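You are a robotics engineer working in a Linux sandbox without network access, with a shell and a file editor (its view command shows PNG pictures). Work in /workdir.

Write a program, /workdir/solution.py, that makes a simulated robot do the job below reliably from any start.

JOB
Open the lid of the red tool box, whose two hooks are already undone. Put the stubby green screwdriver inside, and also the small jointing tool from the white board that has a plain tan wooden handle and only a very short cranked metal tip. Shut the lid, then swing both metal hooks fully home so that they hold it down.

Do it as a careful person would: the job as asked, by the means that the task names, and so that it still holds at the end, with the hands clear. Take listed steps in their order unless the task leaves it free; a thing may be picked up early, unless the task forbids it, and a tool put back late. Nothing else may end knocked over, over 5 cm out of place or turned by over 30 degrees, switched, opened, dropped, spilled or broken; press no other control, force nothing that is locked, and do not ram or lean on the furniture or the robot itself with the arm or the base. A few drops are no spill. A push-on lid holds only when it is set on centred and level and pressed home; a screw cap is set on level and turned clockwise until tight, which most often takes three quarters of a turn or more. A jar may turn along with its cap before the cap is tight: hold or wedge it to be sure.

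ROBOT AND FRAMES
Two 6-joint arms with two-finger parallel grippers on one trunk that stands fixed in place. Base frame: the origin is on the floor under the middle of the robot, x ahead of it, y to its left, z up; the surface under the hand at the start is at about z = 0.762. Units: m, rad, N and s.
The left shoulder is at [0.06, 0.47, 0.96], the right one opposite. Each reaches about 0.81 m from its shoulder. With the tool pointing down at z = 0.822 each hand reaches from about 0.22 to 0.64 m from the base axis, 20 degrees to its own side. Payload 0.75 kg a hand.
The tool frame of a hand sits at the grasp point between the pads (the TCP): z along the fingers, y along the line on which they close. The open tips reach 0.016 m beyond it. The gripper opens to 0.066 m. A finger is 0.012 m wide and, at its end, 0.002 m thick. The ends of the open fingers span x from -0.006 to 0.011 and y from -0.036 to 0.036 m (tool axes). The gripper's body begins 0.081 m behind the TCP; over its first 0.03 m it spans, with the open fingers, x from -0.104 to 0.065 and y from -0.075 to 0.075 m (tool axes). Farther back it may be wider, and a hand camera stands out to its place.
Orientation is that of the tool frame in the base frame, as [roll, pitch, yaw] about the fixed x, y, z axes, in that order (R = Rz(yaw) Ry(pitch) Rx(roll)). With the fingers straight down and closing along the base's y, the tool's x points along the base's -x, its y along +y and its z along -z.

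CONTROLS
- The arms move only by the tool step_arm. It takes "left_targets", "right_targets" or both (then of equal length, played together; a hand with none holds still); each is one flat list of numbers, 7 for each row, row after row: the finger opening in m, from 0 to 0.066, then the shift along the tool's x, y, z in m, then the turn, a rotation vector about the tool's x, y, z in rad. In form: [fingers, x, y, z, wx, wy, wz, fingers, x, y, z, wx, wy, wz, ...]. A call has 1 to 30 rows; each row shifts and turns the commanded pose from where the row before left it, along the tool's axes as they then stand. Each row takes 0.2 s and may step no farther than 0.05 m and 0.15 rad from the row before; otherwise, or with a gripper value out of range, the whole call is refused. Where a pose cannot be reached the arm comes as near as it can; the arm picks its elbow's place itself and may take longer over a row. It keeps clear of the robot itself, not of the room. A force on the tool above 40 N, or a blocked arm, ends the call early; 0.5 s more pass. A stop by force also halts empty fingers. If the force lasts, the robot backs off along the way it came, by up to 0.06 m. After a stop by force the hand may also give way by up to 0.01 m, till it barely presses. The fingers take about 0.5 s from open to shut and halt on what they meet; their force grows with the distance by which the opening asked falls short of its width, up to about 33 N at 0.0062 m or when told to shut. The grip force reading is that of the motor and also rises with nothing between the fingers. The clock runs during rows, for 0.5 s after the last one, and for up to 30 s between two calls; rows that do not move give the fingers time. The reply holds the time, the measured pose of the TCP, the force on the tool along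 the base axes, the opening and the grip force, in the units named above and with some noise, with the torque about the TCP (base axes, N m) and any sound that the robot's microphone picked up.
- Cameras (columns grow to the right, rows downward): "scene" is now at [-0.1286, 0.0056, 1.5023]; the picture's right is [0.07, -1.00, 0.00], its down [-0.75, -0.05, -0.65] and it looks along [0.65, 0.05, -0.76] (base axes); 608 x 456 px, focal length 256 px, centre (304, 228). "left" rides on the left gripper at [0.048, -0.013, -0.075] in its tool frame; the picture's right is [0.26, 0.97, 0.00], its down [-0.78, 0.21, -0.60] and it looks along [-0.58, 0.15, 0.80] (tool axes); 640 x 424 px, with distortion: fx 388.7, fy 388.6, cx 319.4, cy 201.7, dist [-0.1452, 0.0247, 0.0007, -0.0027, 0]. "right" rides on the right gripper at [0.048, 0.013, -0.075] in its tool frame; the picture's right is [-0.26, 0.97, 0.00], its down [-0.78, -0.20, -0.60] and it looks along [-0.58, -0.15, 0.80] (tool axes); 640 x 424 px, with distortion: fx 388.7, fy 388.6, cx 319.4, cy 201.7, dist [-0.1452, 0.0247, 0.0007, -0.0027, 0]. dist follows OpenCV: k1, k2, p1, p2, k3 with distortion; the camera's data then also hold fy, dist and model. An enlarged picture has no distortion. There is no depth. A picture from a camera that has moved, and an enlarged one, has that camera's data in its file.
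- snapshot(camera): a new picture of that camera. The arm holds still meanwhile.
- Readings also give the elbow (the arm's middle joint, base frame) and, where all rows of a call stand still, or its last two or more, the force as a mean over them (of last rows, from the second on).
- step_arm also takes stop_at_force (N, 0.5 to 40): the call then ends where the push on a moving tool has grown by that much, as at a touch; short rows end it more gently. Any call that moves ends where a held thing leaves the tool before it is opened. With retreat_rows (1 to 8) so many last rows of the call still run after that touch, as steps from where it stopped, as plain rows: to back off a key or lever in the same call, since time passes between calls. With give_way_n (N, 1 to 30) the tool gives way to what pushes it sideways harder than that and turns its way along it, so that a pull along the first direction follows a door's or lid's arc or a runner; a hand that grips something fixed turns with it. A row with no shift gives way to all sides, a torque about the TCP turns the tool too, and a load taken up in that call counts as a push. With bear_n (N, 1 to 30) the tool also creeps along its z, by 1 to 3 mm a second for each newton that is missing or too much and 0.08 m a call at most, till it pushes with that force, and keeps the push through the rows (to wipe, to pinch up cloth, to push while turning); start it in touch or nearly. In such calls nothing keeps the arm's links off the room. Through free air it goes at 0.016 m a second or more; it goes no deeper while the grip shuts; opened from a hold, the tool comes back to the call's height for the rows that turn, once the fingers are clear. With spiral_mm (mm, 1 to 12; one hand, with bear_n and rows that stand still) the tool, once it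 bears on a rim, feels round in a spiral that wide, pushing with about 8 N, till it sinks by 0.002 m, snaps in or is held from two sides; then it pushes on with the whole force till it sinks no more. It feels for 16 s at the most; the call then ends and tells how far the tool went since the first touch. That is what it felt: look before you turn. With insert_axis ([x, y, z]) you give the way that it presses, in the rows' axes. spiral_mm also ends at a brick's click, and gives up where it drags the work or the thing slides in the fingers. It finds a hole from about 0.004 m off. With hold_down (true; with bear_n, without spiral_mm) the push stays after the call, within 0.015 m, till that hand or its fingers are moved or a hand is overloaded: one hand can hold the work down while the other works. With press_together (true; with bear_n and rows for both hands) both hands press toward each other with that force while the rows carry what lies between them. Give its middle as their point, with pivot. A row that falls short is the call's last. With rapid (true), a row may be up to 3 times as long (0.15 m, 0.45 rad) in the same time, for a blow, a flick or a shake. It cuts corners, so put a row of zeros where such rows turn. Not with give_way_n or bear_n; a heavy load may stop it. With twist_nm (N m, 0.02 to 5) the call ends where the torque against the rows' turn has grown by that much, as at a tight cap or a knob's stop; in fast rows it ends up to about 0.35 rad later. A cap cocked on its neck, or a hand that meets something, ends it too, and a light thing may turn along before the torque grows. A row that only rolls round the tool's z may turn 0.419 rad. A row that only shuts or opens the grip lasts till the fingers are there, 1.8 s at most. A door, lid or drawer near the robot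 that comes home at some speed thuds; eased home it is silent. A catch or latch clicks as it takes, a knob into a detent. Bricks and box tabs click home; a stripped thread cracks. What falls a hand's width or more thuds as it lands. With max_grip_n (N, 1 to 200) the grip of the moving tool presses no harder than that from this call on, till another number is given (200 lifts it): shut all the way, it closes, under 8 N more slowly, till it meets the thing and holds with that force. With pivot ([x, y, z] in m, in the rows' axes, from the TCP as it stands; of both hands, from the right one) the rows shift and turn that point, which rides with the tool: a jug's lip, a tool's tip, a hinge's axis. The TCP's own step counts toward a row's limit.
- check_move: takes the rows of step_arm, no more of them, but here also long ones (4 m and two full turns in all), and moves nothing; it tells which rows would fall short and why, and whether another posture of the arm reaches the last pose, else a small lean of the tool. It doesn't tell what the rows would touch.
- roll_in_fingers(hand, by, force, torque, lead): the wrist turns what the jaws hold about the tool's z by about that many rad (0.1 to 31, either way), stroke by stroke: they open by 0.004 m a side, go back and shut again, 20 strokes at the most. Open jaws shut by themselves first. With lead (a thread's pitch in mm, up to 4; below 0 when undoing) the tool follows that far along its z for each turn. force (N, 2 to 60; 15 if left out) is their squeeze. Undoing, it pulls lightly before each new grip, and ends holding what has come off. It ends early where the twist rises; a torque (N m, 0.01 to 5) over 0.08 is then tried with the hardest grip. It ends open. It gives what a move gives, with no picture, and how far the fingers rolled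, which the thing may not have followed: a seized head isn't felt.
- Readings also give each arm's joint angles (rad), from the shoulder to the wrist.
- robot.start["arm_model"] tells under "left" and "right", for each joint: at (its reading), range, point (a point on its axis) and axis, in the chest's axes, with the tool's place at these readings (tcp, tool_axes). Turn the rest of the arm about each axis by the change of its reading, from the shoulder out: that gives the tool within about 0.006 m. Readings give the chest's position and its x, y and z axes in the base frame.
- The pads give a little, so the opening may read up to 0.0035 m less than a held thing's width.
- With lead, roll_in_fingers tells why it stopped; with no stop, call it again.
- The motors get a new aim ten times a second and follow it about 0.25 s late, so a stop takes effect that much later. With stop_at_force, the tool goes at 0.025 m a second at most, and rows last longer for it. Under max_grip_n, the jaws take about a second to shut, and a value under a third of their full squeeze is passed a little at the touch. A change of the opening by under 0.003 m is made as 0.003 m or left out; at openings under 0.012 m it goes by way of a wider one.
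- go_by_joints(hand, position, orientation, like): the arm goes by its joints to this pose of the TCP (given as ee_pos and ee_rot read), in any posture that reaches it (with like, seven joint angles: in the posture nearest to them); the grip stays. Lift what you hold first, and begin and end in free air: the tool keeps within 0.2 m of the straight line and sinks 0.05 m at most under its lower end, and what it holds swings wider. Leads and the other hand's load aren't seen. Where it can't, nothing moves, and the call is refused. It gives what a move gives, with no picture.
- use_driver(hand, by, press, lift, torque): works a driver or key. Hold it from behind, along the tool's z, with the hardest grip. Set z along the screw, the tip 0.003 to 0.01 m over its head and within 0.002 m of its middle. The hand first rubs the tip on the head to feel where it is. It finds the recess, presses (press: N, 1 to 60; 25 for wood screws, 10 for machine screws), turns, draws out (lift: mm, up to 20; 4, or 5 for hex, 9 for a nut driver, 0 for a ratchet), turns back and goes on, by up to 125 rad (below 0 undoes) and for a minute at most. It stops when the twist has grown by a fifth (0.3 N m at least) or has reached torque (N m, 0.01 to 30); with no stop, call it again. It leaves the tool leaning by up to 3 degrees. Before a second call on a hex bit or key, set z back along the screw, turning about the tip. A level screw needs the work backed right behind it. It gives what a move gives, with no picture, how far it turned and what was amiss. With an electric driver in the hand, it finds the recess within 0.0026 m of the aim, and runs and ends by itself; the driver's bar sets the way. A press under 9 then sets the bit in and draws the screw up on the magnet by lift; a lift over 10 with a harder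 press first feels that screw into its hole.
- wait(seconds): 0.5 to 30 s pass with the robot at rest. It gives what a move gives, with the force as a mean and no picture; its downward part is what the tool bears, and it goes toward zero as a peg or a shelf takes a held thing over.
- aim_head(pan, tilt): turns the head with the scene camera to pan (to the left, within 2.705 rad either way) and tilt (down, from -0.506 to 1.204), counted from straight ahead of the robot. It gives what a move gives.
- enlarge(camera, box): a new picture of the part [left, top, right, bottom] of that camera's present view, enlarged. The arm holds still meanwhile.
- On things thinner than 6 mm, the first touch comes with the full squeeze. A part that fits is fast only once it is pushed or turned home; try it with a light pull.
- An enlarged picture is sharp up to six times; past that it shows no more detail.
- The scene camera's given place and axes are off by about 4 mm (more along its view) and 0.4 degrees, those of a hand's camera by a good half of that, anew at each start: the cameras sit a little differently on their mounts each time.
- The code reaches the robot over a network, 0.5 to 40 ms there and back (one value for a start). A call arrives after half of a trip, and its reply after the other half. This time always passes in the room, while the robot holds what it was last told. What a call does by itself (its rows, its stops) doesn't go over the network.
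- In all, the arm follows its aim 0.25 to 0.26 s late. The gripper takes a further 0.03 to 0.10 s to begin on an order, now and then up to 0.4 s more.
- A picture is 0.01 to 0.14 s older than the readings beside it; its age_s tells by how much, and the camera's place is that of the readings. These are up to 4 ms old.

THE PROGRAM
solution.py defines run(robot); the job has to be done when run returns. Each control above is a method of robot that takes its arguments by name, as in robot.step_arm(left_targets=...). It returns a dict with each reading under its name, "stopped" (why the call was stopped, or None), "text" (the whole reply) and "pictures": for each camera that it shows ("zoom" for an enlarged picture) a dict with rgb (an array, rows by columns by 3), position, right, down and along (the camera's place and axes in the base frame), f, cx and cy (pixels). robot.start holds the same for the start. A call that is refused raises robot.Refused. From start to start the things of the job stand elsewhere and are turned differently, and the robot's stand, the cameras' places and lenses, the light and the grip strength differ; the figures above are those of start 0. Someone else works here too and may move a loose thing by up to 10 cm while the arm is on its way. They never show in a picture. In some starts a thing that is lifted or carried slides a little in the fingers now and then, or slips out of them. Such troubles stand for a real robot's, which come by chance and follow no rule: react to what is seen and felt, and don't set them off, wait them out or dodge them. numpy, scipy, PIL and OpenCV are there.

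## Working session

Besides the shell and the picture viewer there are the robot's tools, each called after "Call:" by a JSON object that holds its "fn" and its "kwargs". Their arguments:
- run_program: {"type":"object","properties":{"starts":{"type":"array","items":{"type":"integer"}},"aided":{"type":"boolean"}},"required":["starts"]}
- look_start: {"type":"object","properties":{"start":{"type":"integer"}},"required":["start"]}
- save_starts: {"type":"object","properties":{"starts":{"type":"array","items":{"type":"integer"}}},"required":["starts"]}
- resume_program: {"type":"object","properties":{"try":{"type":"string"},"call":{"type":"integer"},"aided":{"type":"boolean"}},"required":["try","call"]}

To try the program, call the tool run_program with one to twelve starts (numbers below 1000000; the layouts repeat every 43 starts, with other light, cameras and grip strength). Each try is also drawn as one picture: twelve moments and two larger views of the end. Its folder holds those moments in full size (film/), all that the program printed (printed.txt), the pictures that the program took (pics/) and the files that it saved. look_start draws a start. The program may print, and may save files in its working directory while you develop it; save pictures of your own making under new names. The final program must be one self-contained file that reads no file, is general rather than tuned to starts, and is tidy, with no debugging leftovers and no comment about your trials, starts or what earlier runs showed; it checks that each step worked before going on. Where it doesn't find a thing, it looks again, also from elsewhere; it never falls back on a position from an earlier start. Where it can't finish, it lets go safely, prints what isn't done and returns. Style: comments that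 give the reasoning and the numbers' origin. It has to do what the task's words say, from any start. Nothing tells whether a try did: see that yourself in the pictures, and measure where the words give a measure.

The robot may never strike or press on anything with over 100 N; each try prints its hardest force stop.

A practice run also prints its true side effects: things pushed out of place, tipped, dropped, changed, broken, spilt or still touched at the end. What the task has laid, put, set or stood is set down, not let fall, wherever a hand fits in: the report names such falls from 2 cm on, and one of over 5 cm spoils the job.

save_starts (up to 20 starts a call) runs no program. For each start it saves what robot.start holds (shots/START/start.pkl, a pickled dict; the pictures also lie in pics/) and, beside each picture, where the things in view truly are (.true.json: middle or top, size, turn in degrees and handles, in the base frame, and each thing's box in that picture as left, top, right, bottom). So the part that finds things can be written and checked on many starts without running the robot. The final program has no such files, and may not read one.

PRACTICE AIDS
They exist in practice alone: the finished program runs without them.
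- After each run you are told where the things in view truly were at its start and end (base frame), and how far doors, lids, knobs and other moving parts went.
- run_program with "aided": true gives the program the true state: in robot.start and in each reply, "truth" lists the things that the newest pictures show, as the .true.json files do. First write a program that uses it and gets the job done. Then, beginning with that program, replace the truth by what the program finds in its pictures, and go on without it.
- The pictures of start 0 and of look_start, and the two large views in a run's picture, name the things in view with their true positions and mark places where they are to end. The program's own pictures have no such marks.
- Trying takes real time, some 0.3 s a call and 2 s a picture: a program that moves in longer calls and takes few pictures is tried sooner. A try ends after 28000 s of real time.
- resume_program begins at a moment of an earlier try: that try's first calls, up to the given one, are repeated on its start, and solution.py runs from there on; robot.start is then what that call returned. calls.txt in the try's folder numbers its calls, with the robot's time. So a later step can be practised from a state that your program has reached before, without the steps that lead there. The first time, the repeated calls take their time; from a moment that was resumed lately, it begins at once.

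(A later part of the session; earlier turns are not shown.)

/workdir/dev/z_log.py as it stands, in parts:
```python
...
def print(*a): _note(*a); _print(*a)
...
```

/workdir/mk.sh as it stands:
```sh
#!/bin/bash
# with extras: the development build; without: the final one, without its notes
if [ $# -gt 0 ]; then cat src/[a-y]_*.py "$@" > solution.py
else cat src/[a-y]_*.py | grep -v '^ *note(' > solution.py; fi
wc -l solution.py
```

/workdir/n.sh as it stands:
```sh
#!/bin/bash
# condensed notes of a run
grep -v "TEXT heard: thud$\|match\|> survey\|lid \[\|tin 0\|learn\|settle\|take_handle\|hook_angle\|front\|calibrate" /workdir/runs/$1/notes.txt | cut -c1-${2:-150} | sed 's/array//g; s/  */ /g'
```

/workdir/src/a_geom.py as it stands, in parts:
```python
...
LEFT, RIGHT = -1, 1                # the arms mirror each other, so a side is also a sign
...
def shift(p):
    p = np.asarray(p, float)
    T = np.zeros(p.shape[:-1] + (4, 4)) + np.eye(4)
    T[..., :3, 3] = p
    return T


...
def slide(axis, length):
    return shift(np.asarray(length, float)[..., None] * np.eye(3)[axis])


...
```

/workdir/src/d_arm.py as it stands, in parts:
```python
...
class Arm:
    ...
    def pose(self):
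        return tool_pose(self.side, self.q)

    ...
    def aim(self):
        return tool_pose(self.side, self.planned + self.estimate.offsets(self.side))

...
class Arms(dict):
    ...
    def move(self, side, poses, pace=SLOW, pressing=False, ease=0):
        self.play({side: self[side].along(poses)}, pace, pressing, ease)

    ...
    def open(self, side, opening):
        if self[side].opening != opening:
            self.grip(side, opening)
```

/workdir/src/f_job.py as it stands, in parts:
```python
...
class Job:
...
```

```bash
cd /workdir; head -12 runs/035_start249/trace.txt | cut -c1-100; ./n.sh 035_start249 150 | grep "room\|slide\|pinch"; grep shut_lid -A12 runs/035_start249/trace.txt | head -0; awk '$1>60' runs/035_start249/trace.txt | head -24 | cut -c1-100
```

```text
31 take_handle 1 r [ 289.  -555.3 1152.6] box [365 -82 822] 112.0 lid -0.0 F 12 [50.2, 50.0]
32 take_handle 20 r [ 382.7 -111.  1015.9] box [365 -82 822] 112.0 lid -0.0 F 18 [50.2, 50.0]
34 take_handle 6 r [375.6 -98.5 976.6] box [365 -82 822] 112.0 lid -0.0 F 7 [50.2, 50.0]
35 take_handle 4 r [374.8 -97.3 948.4] box [365 -82 822] 112.0 lid -0.0 F 7 [50.2, 50.0]
36 take_handle 1 r [373.9 -97.2 946.7] box [366 -82 822] 112.0 lid -0.0 F 8 [50.3, 50.1]
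37 take_handle 22 r [ 278.5 -132.5  999.2] box [362 -86 822] 111.0 lid 53.6 F 19 [50.4, 50.1]
38 take_handle 22 r [ 220.4 -151.   983.8] box [362 -86 822] 111.0 lid 82.6 F 17 [50.4, 50.2]
39 take_handle 21 r [ 192.1 -161.5  960.4] box [362 -87 822] 112.0 lid 99.6 F 5 [50.5, 50.3]
40 take_handle 1 r [ 190.2 -162.2  957.2] box [362 -87 822] 111.0 lid 101.4 F 5 [50.6, 50.4]
41 take_handle 7 r [ 139.  -201.7  992.7] box [ 320 -152  822] 101.0 lid 94.6 F 13 [50.6, 50.6]
45 slide_box 12 r [ 368.9 -346.1  934.9] box [ 321 -154  822] 102.0 lid 105.0 F 6 [53.3, 53.6]
47 slide_box 4 r [ 370.2 -342.9  904.8] box [ 321 -154  822] 102.0 lid 105.0 F 7 [53.3, 53.6]
[44] room 5 2 [45. 18. -2.]
[44] > slide_box
[49] pinch 1 0.004 [ 0. -200. 100.]
[55] pinch -1 0.004 [ -1. 199. 99.]
[64] room 5 9 False
[90] room 4 9 False
[115] room 3 9 False
116 shut_lid 23 l [ 169.5   -4.8 1112.2] box [ 359 -129  822] 101.0 lid 105.0 F 15 [53.7, 54.0]
118 shut_lid 4 l [ 172.1   -9.  1084.6] box [ 359 -129  822] 101.0 lid 105.0 F 8 [53.7, 54.0]
119 shut_lid 21 l [ 202.6   -3.3 1057.2] box [ 359 -129  822] 101.0 lid 100.3 F 16 [53.7, 54.0]
120 shut_lid 20 l [ 286.   12. 1066.] box [ 359 -129  822] 101.0 lid 73.0 F 13 [53.8, 54.1]
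121 shut_lid 20 l [ 387.1   33.7 1002.9] box [ 359 -129  822] 101.0 lid 25.4 F 20 [53.9, 54.2]
122 shut_lid 3 l [ 386.9   34.  1004.5] box [ 359 -129  822] 101.0 lid 26.0 F 8 [53.9, 54.2]
123 take_handle 1 r [ 284.9 -553.9 1158.4] box [ 359 -129  822] 101.0 lid 26.3 F 2 [53.9, 54.2]
124 take_handle 18 r [ 288.9 -133.2 1053.8] box [ 359 -129  822] 101.0 lid 26.7 F 15 [54.0, 54.3]
126 take_handle 6 r [ 305.9 -134.7 1015. ] box [ 359 -129  822] 101.0 lid 26.9 F 8 [54.1, 54.3]
127 take_handle 4 r [ 316.4 -129.4  988.4] box [ 359 -129  822] 101.0 lid 27.0 F 5 [54.1, 54.4]
128 take_handle 3 r [ 319.2 -128.   992.1] box [ 359 -129  822] 101.0 lid 27.1 F 13 [54.1, 54.4]
129 take_handle 3 r [ 319.7 -129.4  989.5] box [ 359 -129  822] 101.0 lid 27.1 F 12 [54.1, 54.4]
130 take_handle 1 r [ 317.1 -129.4  987.8] box [ 360 -129  822] 101.0 lid 27.3 F 2 [54.2, 54.5]
131 take_handle 3 r [ 313.3 -129.5  989.8] box [ 360 -129  822] 101.0 lid 29.0 F 21 [54.2, 54.5]
132 take_handle 13 l [ 453.2   47.4 1024. ] box [ 360 -129  822] 101.0 lid 29.3 F 23 [54.3, 54.5]
133 take_handle 21 l [ 279.   545.7 1159.4] box [ 360 -129  822] 101.0 lid 29.6 F 16 [54.4, 54.6]
134 take_handle 29 r [ 350.9 -126.8  959.9] box [ 360 -129  822] 101.0 lid 7.5 F 22 [54.5, 54.7]
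135 take_handle 29 r [ 360.6 -125.7  946.8] box [ 360 -129  822] 101.0 lid -0.0 F 15 [54.6, 54.9]
136 take_handle 1 r [ 362.3 -124.9  949.9] box [ 360 -129  822] 101.0 lid -0.0 F 17 [54.6, 54.9]
137 take_handle 5 r [ 365.5 -124.3 1021.8] box [ 360 -129  822] 101.0 lid -0.0 F 8 [54.6, 54.9]
141 shut_hook 1 r [ 280.  -557.2 1152.8] box [ 360 -129  822] 101.0 lid -0.0 F 6 [54.6, 54.9]
142 shut_hook 28 r [ 530.1 -312.6  910.7] box [ 360 -129  822] 101.0 lid -0.0 F 14 [54.6, 54.9]
144 shut_hook 4 r [ 514.6 -291.8  899.8] box [ 360 -129  822] 101.0 lid -0.0 F 26 [54.6, 54.9]
145 shut_hook 5 r [ 499.4 -261.7  890.5] box [ 360 -129  822] 101.0 lid -0.0 F 25 [54.6, 54.9]
```

```bash
cd /workdir; grep -h "TEXT" runs/0[23]*/notes.txt | grep -v "thud\|click" | cut -c1-260 | sort | uniq -c | head; grep -n "^22[7-9]\|^230" runs/035_start240/trace.txt | cut -c1-130; cat > solution.py <<'E'
import numpy as np
def run(robot):
    s=robot.start
    print([l for l in s['text'].split('\n') if 'right' in l or 'row' in l], s['stopped'], [k for k in s if k not in('text',)])
    r=robot.check_move(right_targets=[0.066,0,0,0.01,0,0,0]); print(r)
    r=robot.check_move(right_targets=[0.066,0,0,0.01,0,0,0,0.066,0,0,0.6,0,0,0]); print(r)
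E
```

```text
      1 [117] TEXT right hand out of reach, approached as far as the arm can: row 11 (row 11: the arm would meet the robot's body; short by 0.008 m and 0.105 rad)
      1 [118] TEXT right hand out of reach, approached as far as the arm can: row 1 (row 1: the arm would meet the robot's body; short by 0.005 m and 0.105 rad)
      1 [228] TEXT right hand out of reach, approached as far as the arm can: row 17 (row 17: the arm would meet the robot's body; short by 0.016 m and 0.105 rad)
      1 [44] TEXT left hand out of reach, approached as far as the arm can: row 14 (row 14: the arm would meet the robot's body; short by 0.019 m and 0.105 rad)
      1 [54] TEXT right hand out of reach, approached as far as the arm can: row 10 (row 10: the arm would meet the robot's body; short by 0.012 m and 0.07 rad)
42:228 take_handle 19 r [ 151.1 -524.1  972.7] box [ 417 -131  822] 98.0 lid 105.0 F 6 [51.5, 51.7]
43:229 take_handle 18 r [ 217.8 -216.2 1022.7] box [363 -36 822] 69.0 lid 105.0 F 7 [51.5, 52.1]
```

Call:
{"fn": "resume_program", "kwargs": {"try": "035_start240", "call": 228, "aided": false}}

```text
start 240: the program ran to its end; ended at 522 s after 2 calls; force stops 0; side effects: none; picture: runs/036_start240/film.png
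truly, at the start (base frame, m): tool box lid middle [0.445, -0.15, 0.915], turned to -0.0 degrees (shut 0.0, open 105.0); stubby screwdriver middle [0.38, 0.21, 0.939], turned -90.0 degrees; tool box middle [0.445, -0.15, 0.822], turned 80.0 degrees; short jointer middle [0.674, -0.433, 0.792], turned 67.0 degrees; lid middle [0.38, 0.21, 0.921], turned -90.0 degrees; emulsion tin middle [0.38, 0.21, 0.84], turned -90.0 degrees
truly, at the end (base frame, m): tool box lid middle [0.265, -0.153, 0.968], turned to 105.0 degrees (shut 0.0, open 105.0); tool box middle [0.417, -0.131, 0.822], turned 98.0 degrees; right tool box hook middle [0.5, 0.026, 0.869], turned to 51.5 degrees (shut 0.0, open 80.0); left tool box hook middle [0.541, -0.257, 0.869], turned to 51.7 degrees (shut 0.0, open 80.0); lid middle [0.38, 0.21, 0.921], turned -90.0 degrees
truly, parts that move: tool box lid turns from 0 (shut) to 105 (open) degrees: -0 at the start, -0 to 105 on the way, 105 at the end; right tool box hook turns from 0 (shut) to 80 (open) degrees: 51.5 at the start, 51.5 to 51.5 on the way, 51.5 at the end; left tool box hook turns from 0 (shut) to 80 (open) degrees: 51.7 at the start, 51.7 to 51.7 on the way, 51.7 at the end
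['right_ee_pos: [0.1513, -0.5241, 0.9726]', 'right_ee_rot: [-2.211, -0.149, -3.114]', 'right_force: [0.6, -1.9, 5.0]', 'right_torque: [0.46, -0.11, 0.18]', 'right_grip_width: 0.04', 'right_grasp_force: 0.0', 'right_joint angles: [0.796, -0.553, 0.0, 2.67, -0.557, 1.796, 0.792]', 'right_elbow: [-0.0149, -0.5471, 1.2469]', "right hand out of reach, approached as far as the arm can: row 17 (row 17: the arm would meet the robot's body; short by 0.016 m and 0.105 rad)", "right joints allow a turn about the tool's z of: [0.524, 0.0]"] None ['stopped', 'clock', 'left_ee_pos', 'left_ee_rot', 'left_force', 'left_torque', 'left_grip_width', 'left_grasp_force', 'left_joint angles', 'left_elbow', 'right_ee_pos', 'right_ee_rot', 'right_force', 'right_torque', 'right_grip_width', 'right_grasp_force', 'right_joint angles', 'right_elbow', 'right hand out of reach, approached as far as the arm can', "right joints allow a turn about the tool's z of", 'chest position', 'chest axes', 'head pan, tilt', 'pictures', 'arm_model']
{'stopped': None, 'text': "right hand would fall short: row 1 (row 1: the arm would meet the robot's body; short by 0.009 m and 0.0 rad; no clear posture reaches the last pose from here; it does with the tool turned by [-0.209, 0.105, -0.122] rad about the base axes)", 'right hand would fall short': "row 1 (row 1: the arm would meet the robot's body; short by 0.009 m and 0.0 rad; no clear posture reaches the last pose from here; it does with the tool turned by [-0.209, 0.105, -0.122] rad about the base axes)", 'pictures': {}}
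{'stopped': None, 'text': "right hand would fall short: row 1, 2 (row 1: the arm would meet the robot's body; short by 0.009 m and 0.0 rad; another posture of the arm reaches the last pose)", 'right hand would fall short': "row 1, 2 (row 1: the arm would meet the robot's body; short by 0.009 m and 0.0 rad; another posture of the arm reaches the last pose)", 'pictures': {}}
```

```bash
cd /workdir; ./mk.sh; cat >> solution.py <<'E'

def run(robot):
    job=Job(robot); arms=job.arms; arm=arms[RIGHT]; arm.opening=0.04
    def say(what):
        r=robot.snapshot(camera='scene'); t={x['name']:x for x in r.get('truth',[])}
        print(what,arm.pose[:3,3].round(4),t['tool box']['centre'],t['tool box lid']['now'])
    say('start')
    robot.enlarge(camera='scene', box=[290,210,380,278]); robot.snapshot(camera='right')
    out=np.array([-0.93,-0.37,-0.1])
    for i in range(3):
        arms.move(RIGHT,shift(0.006*out)@arm.aim,pressing=True); say('out')
    robot.enlarge(camera='scene', box=[290,210,380,278]); robot.snapshot(camera='right')
    for i in range(3):
        arms.move(RIGHT,arm.aim@slide(2,-0.012),pressing=True); say('back')
note=lambda *a:None
E
```

```text
2028 solution.py
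```

Call:
{"fn": "resume_program", "kwargs": {"try": "035_start249", "call": 40, "aided": true}}

```text
start 249: the program crashed; ended at 112 s after 0 calls; force stops 0; side effects: tool box lid is still touched; picture: runs/037_start249/film.png
truly, at the start (base frame, m): tool box lid middle [0.365, -0.082, 0.915], turned to -0.0 degrees (shut 0.0, open 105.0); stubby screwdriver middle [0.38, 0.26, 0.939], turned -90.0 degrees; tool box middle [0.365, -0.082, 0.822], turned 112.0 degrees; short jointer middle [0.674, -0.383, 0.792], turned 67.0 degrees; right tool box hook middle [0.408, 0.09, 0.87], turned to 50.2 degrees (shut 0.0, open 80.0); lid middle [0.38, 0.26, 0.921], turned -90.0 degrees; emulsion tin middle [0.38, 0.26, 0.84], turned -90.0 degrees
truly, at the end (base frame, m): tool box lid middle [0.224, -0.141, 0.972], turned to 101.4 degrees (shut 0.0, open 105.0); stubby screwdriver middle [0.38, 0.26, 0.939], turned -90.0 degrees; tool box middle [0.362, -0.087, 0.822], turned 111.0 degrees; short jointer middle [0.674, -0.383, 0.792], turned 67.0 degrees; right tool box hook middle [0.407, 0.084, 0.869], turned to 50.6 degrees (shut 0.0, open 80.0); left tool box hook middle [0.511, -0.182, 0.869], turned to 50.4 degrees (shut 0.0, open 80.0); lid middle [0.38, 0.26, 0.921], turned -90.0 degrees; safety drawer middle [0.435, -0.082, 0.634], slid to 0.0 (shut 0.0, open 0.33); tan rag middle [0.563, -0.163, 0.765], its own corners [[0.588, -0.072, 0.768], [0.509, -0.194, 0.763], [0.59, -0.252, 0.767], [0.51, -0.132, 0.763]], 62% lying open
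truly, parts that move: tool box lid turns from 0 (shut) to 105 (open) degrees: -0 at the start, -0 to 101.4 on the way, 101.4 at the end; right tool box hook turns from 0 (shut) to 80 (open) degrees: 50.2 at the start, 50.2 to 50.6 on the way, 50.6 at the end; left tool box hook turns from 0 (shut) to 80 (open) degrees: 50.4 at the start, 50.4 to 50.4 on the way, 50.4 at the end; safety drawer slides from 0 (shut) to 330 (open) mm: 0 at the start, 0 to 0 on the way, 0 at the end
Traceback (most recent call last):
  File "solution.py", line 2031, in run
    job=Job(robot); arms=job.arms; arm=arms[RIGHT]; arm.opening=0.04
  File "solution.py", line 1390, in __init__
    self.arms = Arms(robot, self.estimate)
                ~~~~^^^^^^^^^^^^^^^^^^^^^^
  File "solution.py", line 1140, in __init__
    super().__init__({side: Arm(side, estimate, robot.start) for side in NAME})
                            ~~~^^^^^^^^^^^^^^^^^^^^^^^^^^^^^
  File "solution.py", line 1090, in __init__
    self.mount = inv(self.pose) @ Picture(start["pictures"][self.name], side, None).given
                                          ~~~~~~~~~~~~~~~~~^^^^^^^^^^^
KeyError: 'left'
```

```bash
cd /workdir; ./mk.sh dev/z_log.py; python - <<'E'
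from PIL import Image
import glob
f=sorted(glob.glob('runs/037_start249/pics/*_right.png'))[-2:]; z=sorted(glob.glob('runs/037_start249/pics/*_zoom.png'))[-2:]
im=Image.new('RGB',(1280,880))
im.paste(Image.open(f[0]),(0,0)); im.paste(Image.open(f[1]),(640,0))
im.paste(Image.open(z[0]).resize((608,456)),(0,424)); im.paste(Image.open(z[1]).resize((608,456)),(640,424))
im=im.point(lambda v:255*(v/255)**0.7)
im.save('view/a.png')
E
```

```text
2097 solution.pyTraceback (most recent call last):
  File "<stdin>", line 5, in <module>
IndexError: list index out of range
```

View /workdir/view/a.png

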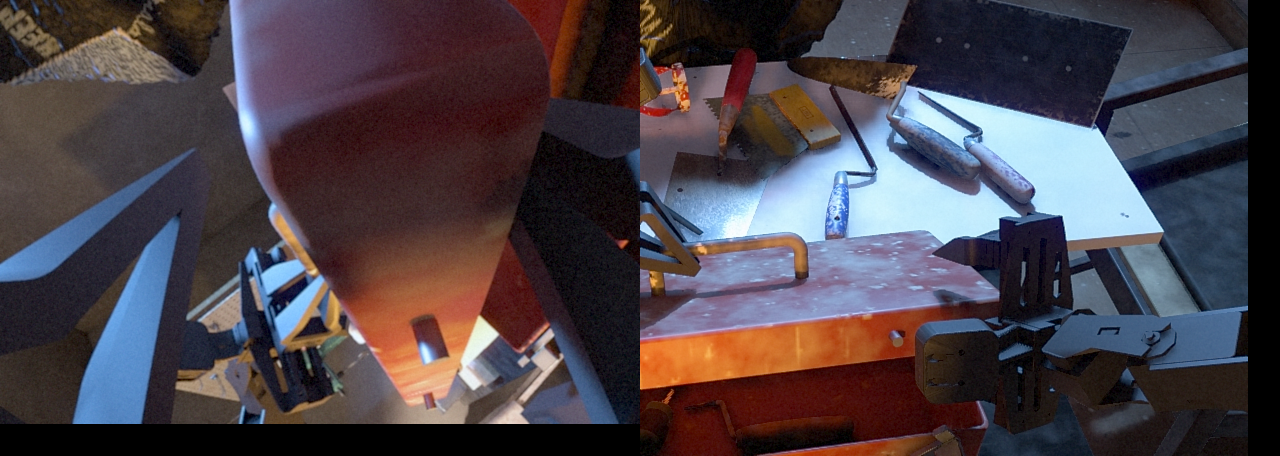

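```bash
cd /workdir; wc -l src/*.py; cat src/a_geom.py
```

```text
   399 src/a_geom.py
   300 src/b_plans.py
   367 src/c_sight.py
   152 src/d_arm.py
   147 src/e_things.py
   677 src/f_job.py
  2042 total
"""Puts the stubby screwdriver and the short jointer into the red tool box and hooks its lid shut.

Things are found by fitting their known shapes to the pictures.  The same fits of the box tell
how far each arm truly is from where its motors say.  Every move is planned against a model of
the arms and of what stands on the bench, since the box leaves them little room and reach.

The job goes in steps: open the lid, stow each tool, shut the lid, push each hook home.  Before
every step the robot looks afresh at how things stand, so one that has failed, a tool that has
slipped or a thing that someone has moved only means that the step is planned and done again.
"""
import itertools
from collections import namedtuple
from contextlib import suppress
from functools import partial

import cv2
import numpy as np
from scipy.interpolate import interp1d
from scipy.ndimage import maximum_filter1d
from scipy.spatial.transform import Rotation

# ---------------------------------------------------------------- measures (m, rad)
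TABLE = 0.762                      # height of the bench top, as given
# The tool box in its own frame: origin under its middle, x toward the hooks, y along the
# hinge, z up.  Measured on enlarged pictures.
HALF_W, HALF_L = 0.095, 0.2
RIM, LID_TOP, WALL = 0.12, 0.162, 0.003
HINGE = np.array([-0.097, 0, RIM])
LID_OPEN = np.radians(105)         # the lid rests on its stop here
BAR_Z, BAR_HALF, BAR_R = 0.194, 0.06, 0.006            # the lid's handle
HOOK_Y, HOOK_Z = 0.11, 0.092       # the hooks' pivots; a hook stands upright when home
HOOK_UNDONE = np.radians(50)       # an undone hook rests on its stop here, leaning outward
PIN_Z = 0.139
# A hook's boss, arm, head and thumb tab, as corners in its frame (y points outward).
HOOK_PARTS = np.array([[(2, -7, -7), (8, 16, 10)], [(2, 6, 10), (8, 16, 52)],
                       [(2, -8, 52), (8, 16, 64)], [(8, 8, 44), (26, 16, 64)]]) / 1000
ENDS = -1, 1                       # the box's ends, and the hooks there, go by the sign of their y
TIN_R, TIN_TOP = 0.074, 0.923      # the paint tin
BOARD_TOP = 0.78                   # the white board

# The two tools, each in a frame at the middle of its handle with x toward the tip: the handle's
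# radius and half length, its outline as (x, radius), the line of the metal as (x, y), and the
# pitch and roll at which the tool comes to rest.
Tool = namedtuple("Tool", "name radius half outline metal pitch roll overs")
SCREWDRIVER = Tool("screwdriver", 0.0168, 0.027,
                   ((-0.027, 0.004), (-0.0245, 0.012), (-0.019, 0.0175), (0, 0.017),
                    (0.008, 0.0155), (0.015, 0.0132), (0.022, 0.0135), (0.026, 0.0105)),
                   ((0.027, 0), (0.065, 0)), 0.06, 0, (0,))
JOINTER = Tool("jointer", 0.013, 0.06,
               ((-0.059, 0.002), (-0.058, 0.007), (-0.052, 0.0105), (-0.025, 0.0125), (0.01, 0.013),
                (0.045, 0.0115), (0.056, 0.009), (0.059, 0.003)),
               ((0.0605, 0), (0.0655, -0.056), (0.103, -0.0545)), 0, 0.19, (0, 1))
METAL_R = 0.0028
TOOLS = SCREWDRIVER, JOINTER

# The arm's links, from the lengths between the axes in the robot's arm model.
UPPER, FORE, HAND, CRANK = 0.3058, 0.3, 0.2, 0.1959
OPEN = 0.066
TIP = np.array([0.003, 0, 0.016])  # the middle of the shut finger tips, in the tool frame
X, Y, Z = np.eye(3)
LEFT, RIGHT = -1, 1                # the arms mirror each other, so a side is also a sign
NAME = {LEFT: "left", RIGHT: "right"}


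class Trouble(Exception):
    """A step that can't be finished."""


# ---------------------------------------------------------------- poses: 4x4, also in stacks
def unit(v):
    v = np.asarray(v, float)
    return v / np.linalg.norm(v, axis=-1, keepdims=True)


def shift(p):
    p = np.asarray(p, float)
    T = np.zeros(p.shape[:-1] + (4, 4)) + np.eye(4)
    T[..., :3, 3] = p
    return T


def turn(axis, angle):
    """Rotation about the x, y or z axis (0, 1, 2)."""
    angle = np.asarray(angle, float)
    T = np.zeros(angle.shape + (4, 4)) + np.eye(4)
    i, j = (axis + 1) % 3, (axis + 2) % 3
    T[..., i, i] = T[..., j, j] = np.cos(angle)
    T[..., j, i] = np.sin(angle)
    T[..., i, j] = -np.sin(angle)
    return T


def slide(axis, length):
    return shift(np.asarray(length, float)[..., None] * np.eye(3)[axis])


def nudge(v):
    """Pose from a shift and a rotation vector."""
    T = shift(v[:3])
    T[:3, :3] = Rotation.from_rotvec(v[3:]).as_matrix()
    return T


def twist(T):
    """Shift and rotation vector of a pose."""
    return np.r_[T[:3, 3], Rotation.from_matrix(T[:3, :3]).as_rotvec()]


def inv(T):
    return np.linalg.inv(T)


def place(T, points):
    """Points (n, 3) of a frame, carried by its pose or stack of poses."""
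    return np.asarray(points, float) @ np.swapaxes(T[..., :3, :3], -1, -2) + T[..., None, :3, 3]


def grid(*axes):
    """All combinations of the values, one array for each axis."""
    return [a.ravel() for a in np.meshgrid(*axes, indexing="ij")]


def degrees(first, last, step):
    return np.radians(np.arange(first, last + step / 2, step))


def on_bench(x, y, yaw, z=TABLE):
    return shift(np.stack(np.broadcast_arrays(x, y, z), -1)) @ turn(2, yaw)


def yaw_of(T):
    return np.arctan2(T[..., 1, 0], T[..., 0, 0])


def between(first, last, t):
    """The pose at the fraction t of the straight way from one pose to another."""
    return first @ nudge(t * twist(inv(first) @ last))


def apart(a, b):
    """Distance and angle between two poses."""
    v = twist(inv(a) @ b)
    return np.linalg.norm(v[:3]), np.linalg.norm(v[3:])


def best_first(options):
    return sorted(options, key=lambda option: -option[0])


DOWN = turn(1, np.pi)              # fingers straight down, closing along y
# Points all round the box, 25 mm apart and a little above the bench.
OUTLINE = np.array([(x * HALF_W / 4, y * HALF_L / 8, 0.03) for x in range(-4, 5)
                    for y in range(-8, 9) if abs(x) == 4 or abs(y) == 8])


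def lid_pose(angle):
    """Carries what belongs to the shut lid to this opening angle, in the box frame."""
    return shift(HINGE) @ turn(1, -np.asarray(angle)) @ shift(-HINGE)


def lying(tool, states):
    """Poses of a tool at rest, from (x, y, z, yaw, over): a cranked tip may lie to either side."""
    x, y, z, yaw, over = np.moveaxis(states, -1, 0)
    roll = np.where(over, np.pi - tool.roll, tool.roll)
    return on_bench(x, y, yaw, z) @ turn(1, tool.pitch) @ turn(0, roll)


def hook_pose(end, angle):
    """Frame of the hook at the box's +y or -y end: z along its arm, x out of the face."""
    return shift([HALF_W, end * HOOK_Y, HOOK_Z]) @ turn(0, -end * np.asarray(angle))


# ---------------------------------------------------------------- the arms' kinematics
def shoulder(side):
    return np.array([0.06, -0.47 * side, 0.96])


def links(side, q):
    """Poses of the elbow, the wrist and the tool for joint angles (..., 6)."""
    q = np.moveaxis(np.asarray(q, float), -1, 0)
    elbow = shift(shoulder(side)) @ turn(2, side * q[0]) @ turn(1, q[1] + CRANK) @ slide(2, UPPER)
    wrist = elbow @ turn(1, q[2] - CRANK) @ slide(2, FORE)
    tool = wrist @ turn(2, side * q[3]) @ turn(1, q[4]) @ turn(2, side * q[5]) @ slide(2, HAND)
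    return elbow, wrist, tool


def tool_pose(side, q):
    return links(side, q)[2]


def joints(side, T):
    """Joint angles (elbow up, wrist bent forward) for tool poses, and the reach to spare.

    The reach to spare is in metres; what the joints have left to their limits is counted
    in at 0.12 m a radian.  Below zero a pose is not used: a stretched arm reads its own
    friction as a large force, and a straight wrist turns wildly.
    """
    v = T[..., :3, 3] - HAND * T[..., :3, 2] - shoulder(side)
    far = np.linalg.norm(v, axis=-1)
    d = np.clip(far, 0.05, UPPER + FORE - 1e-6)
    heading = np.arctan2(v[..., 1], v[..., 0])
    lean = (np.arctan2(np.hypot(v[..., 0], v[..., 1]), v[..., 2])
            - np.arccos((UPPER ** 2 + d ** 2 - FORE ** 2) / (2 * UPPER * d)))
    bend = np.arccos((d ** 2 - UPPER ** 2 - FORE ** 2) / (2 * UPPER * FORE))
    M = turn(1, -lean - bend) @ turn(2, -heading) @ T
    q = np.stack([side * heading, lean - CRANK, bend + CRANK,
                  side * np.arctan2(M[..., 1, 2], M[..., 0, 2]),
                  np.arccos(np.clip(M[..., 2, 2], -1, 1)),
                  side * np.arctan2(M[..., 2, 1], -M[..., 2, 0])], -1)
    room = np.minimum(q - [-1.5, -1.3, -1, -2.3, 0.2, -2.93], [2.3, 1.17, 2.85, 2.3, 2.1, 2.93] - q)
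    return q, np.minimum(0.587 - far, 0.12 * room.min(-1))


# ---------------------------------------------------------------- keeping clear
def finger_size(z):
    """Thickness and x span of a finger at tool z: a pyramid, as the pictures show it."""
    back = np.minimum(0.016 - z, 0.058)
    return 0.002 + 0.46 * back, -0.003 - 0.32 * back, 0.009 + 0.36 * back


def hand_balls(opening):
    """The gripper as balls (x, y, z, radius), the body's with 4 mm to spare."""
    balls = []
    for z in (0.015, 0.009, 0.001, -0.009, -0.021, -0.035, -0.05, -0.068):
        thick, x0, x1 = finger_size(z)
        r = thick / 2
        balls += [(x, s * (opening / 2 + r), z, r)
                  for x in np.linspace(x0 + 0.8 * r, x1 - 0.8 * r, 3) for s in (-1, 1)]
    balls += [(x, y, -0.097, 0.021)                                   # the rail
              for x in (-0.026, 0, 0.026) for y in np.linspace(-0.064, 0.064, 7)]
    balls += [(0.05, y, -0.08, 0.02) for y in (-0.012, 0.012)]        # the hand camera
    balls += [(x, y, z, 0.022)                                        # the bracket opposite
              for x, z in ((-0.05, -0.115), (-0.07, -0.115), (-0.092, -0.1))
              for y in (-0.01, 0.01)]
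    balls += [(0, 0, z, 0.043) for z in (-0.14, -0.17, -0.2)]         # the wrist
    return np.array(balls)


def arm_balls(side, q, opening, load=None):
    """Centres (..., n, 3) and radii (n) of balls that cover an arm and what it holds."""
    elbow, wrist, tool = links(side, q)
    hand = hand_balls(opening) if load is None else np.r_[hand_balls(opening), load]
    along = np.outer(np.linspace(0, -0.26, 7), Z)
    centres = [place(tool, hand[:, :3]), place(wrist, along), place(elbow, along[:5])]
    return (np.concatenate(centres, -2),
            np.r_[hand[:, 3], [0.047] * 7, 0.068, [0.055] * 4])


def tool_balls(tool, pose):
    """A tool that lies at this pose, as balls."""
    along = np.linspace(-1, 1, 5) * (tool.half - 0.7 * tool.radius)
    balls = [(x, 0, 0, tool.radius) for x in along]
    for a, b in zip(tool.metal, tool.metal[1:]):
        balls += [(x, y, 0, 0.005) for x, y in np.linspace(a, b, 4)]
    balls = np.array(balls)
    return np.c_[place(pose, balls[:, :3]), balls[:, 3]]


def middle_of(tool, pose):
    """The point half way between a tool's two ends."""
    return tool_balls(tool, pose)[[0, -1], :3].mean(0)


def block(T, low, high, weight=1):
    """A solid cuboid between two corners in the frame T.

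    A gap to it counts weight times, for things that the fingers are meant to come close to.
    """
    low, high = np.asarray(low, float), np.asarray(high, float)
    return inv(T @ shift((low + high) / 2)), np.abs(high - low) / 2, weight


def tool_solids(tool, pose):
    """A block round the handle and one round the metal."""
    return [block(pose, (part[:, :3] - part[:, 3:]).min(0), (part[:, :3] + part[:, 3:]).max(0))
            for part in np.split(tool_balls(tool, np.eye(4)), [5])]


def tray(T, z0, z1):
    """Four walls of the box's outline between two heights."""
    w, l = HALF_W, HALF_L
    return ([block(T, (s * w, -l, z0), (s * (w - WALL), l, z1)) for s in (-1, 1)]
            + [block(T, (-w, s * l, z0), (w, s * (l - WALL), z1)) for s in (-1, 1)])


def box_solids(box, angle, handle=True, hooks=True):
    """The box with its lid at this angle; the part to be worked on can be left out."""
    lid = box @ lid_pose(angle)
    if angle < 0.1:
        solids = [block(box, (-HALF_W, -HALF_L, 0), (HALF_W, HALF_L, LID_TOP))]
    else:
        solids = tray(box, 0, RIM) + tray(lid, RIM, LID_TOP)
        solids.append(block(lid, (-HALF_W, -HALF_L, LID_TOP - WALL), (HALF_W, HALF_L, LID_TOP)))
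    if handle:
        solids.append(block(lid, (-BAR_R, -BAR_HALF - BAR_R, LID_TOP),
                            (BAR_R, BAR_HALF + BAR_R, BAR_Z + BAR_R)))
    for end in (-1, 1):
        solids.append(block(lid @ shift([HALF_W, end * HOOK_Y, PIN_Z]),
                            (0, -0.004, -0.004), (0.012, 0.004, 0.004)))
        if hooks:
            solids.append(block(box, (HALF_W, end * 0.095, 0.075),
                                (HALF_W + 0.026, end * 0.175, RIM + 0.025)))
    return solids


def slab(top, weight=1):
    """Everything in front of the robot up to this height."""
    return block(np.eye(4), (0, -2, 0), (2, 2, top), weight)


def tin_solids(tin, weight=1):
    """The tin as an eight-sided pillar, a little wider for the ears of its bail."""
    half = (TIN_R + 0.004) * np.array([1, np.tan(np.pi / 8), 0])
    return [block(shift([*tin, 0]) @ turn(2, a), -half, half + TIN_TOP * Z, weight)
            for a in degrees(0, 135, 45)]


# The robot's own deck and the mast of its head.
BODY = [block(np.eye(4), (-1, -0.6, 0), (0.185, 0.6, 0.84)),
        block(np.eye(4), (-1, -0.25, 0), (0, 0.25, 2))]


def arm_solids(side, q):
    """An arm as an obstacle for the other one."""
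    elbow, wrist, tool = links(side, q)
    return [block(tool, (-0.025, -0.05, -0.08), (0.03, 0.05, 0.016)),
            block(tool, (-0.115, -0.085, -0.135), (0.075, 0.085, -0.06)),
            block(tool, (-0.045, -0.045, -0.24), (0.045, 0.045, -0.12)),
            block(wrist, (-0.05, -0.05, -FORE), (0.05, 0.05, 0.04)),
            block(elbow, (-0.06, -0.06, -UPPER), (0.06, 0.06, 0.06))]


def clearance(centres, radii, solids):
    """The narrowest gap between each set of balls and the solids; below zero they meet."""
    gap = np.full(centres.shape[:-2], 1.0)
    flat = centres.reshape(-1, 3).T
    for into, half, weight in solids:
        d = np.abs(into[:3, :3] @ flat + into[:3, 3:]) - half[:, None]
        away = np.sqrt((np.maximum(d, 0) ** 2).sum(0)) + np.minimum(d.max(0), 0)
        gap = np.minimum(gap, weight * (away.reshape(centres.shape[:-1]) - radii).min(-1))
    return gap


Plan = namedtuple("Plan", "merit side opening path")


def merits(side, paths, openings, scenes):
    """As in best_plans, but for every path, and falling steeply where the gap closes."""
    q, spare = joints(side, paths)
    gap = np.min([clearance(*arm_balls(side, q[:, step], openings[step]), scenes[step])
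                  for step in range(len(scenes))], 0)
    spare = spare.min(1) - np.maximum(np.abs(np.diff(q, axis=1)).max((1, 2)) - 1, 0)
    return (np.minimum(np.minimum(gap, 0.012), 3 * gap - 0.006)
            + np.minimum(np.minimum(spare, 0.03) / 3, spare))


def best_plans(paths, cost, openings, scenes, sides=(LEFT, RIGHT), load=None, count=1):
    """The best of many tool paths (n, steps, 4, 4), for any of the arms named.

    openings and scenes hold the finger opening and the solids for each step.  A path's merit
    is in metres: its narrowest gap, counted up to 12 mm, and a third of its reach to spare,
    counted up to 30 mm, less its cost.  Paths are checked in the order of the merit that they
    could have at best, so most never need it.
    """
    plans = []
    for side in sides:
        q, spare = joints(side, paths)
        spare = spare.min(1)
        smooth = np.abs(np.diff(q, axis=1)).max((1, 2), initial=0) < 1.0
        base = np.minimum(np.minimum(spare, 0.03) / 3, spare) - cost
        order = np.argsort(-base)
        order = order[(smooth & (spare > -0.01))[order]]
        for first in range(0, len(order), 100):
            bar = plans[-1].merit if len(plans) == count else -1
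            batch = order[first:first + 100]
            gap = np.full(len(batch), 0.012)
            if base[batch[0]] + gap[0] <= bar:
                break
            for step in range(len(scenes)):
                balls = arm_balls(side, q[batch, step], openings[step], load)
                gap = np.minimum(gap, clearance(*balls, scenes[step]))
                alive = (gap > 0.001) & (gap + base[batch] > bar)
                batch, gap = batch[alive], gap[alive]
            plans += [Plan(g + base[i], side, openings[0], paths[i]) for i, g in zip(batch, gap)]
            plans = sorted(plans, key=lambda plan: -plan.merit)[:count]
    return plans


def best_plan(*args, **named):
    return next(iter(best_plans(*args, **named)), None)


def merit(plan):
    return plan.merit if plan else -1


def chain(*parts):
    """Joins poses (n, 4, 4) and paths (n, steps, 4, 4) into paths."""
    return np.concatenate([p if p.ndim == 4 else p[:, None] for p in parts], 1)
```

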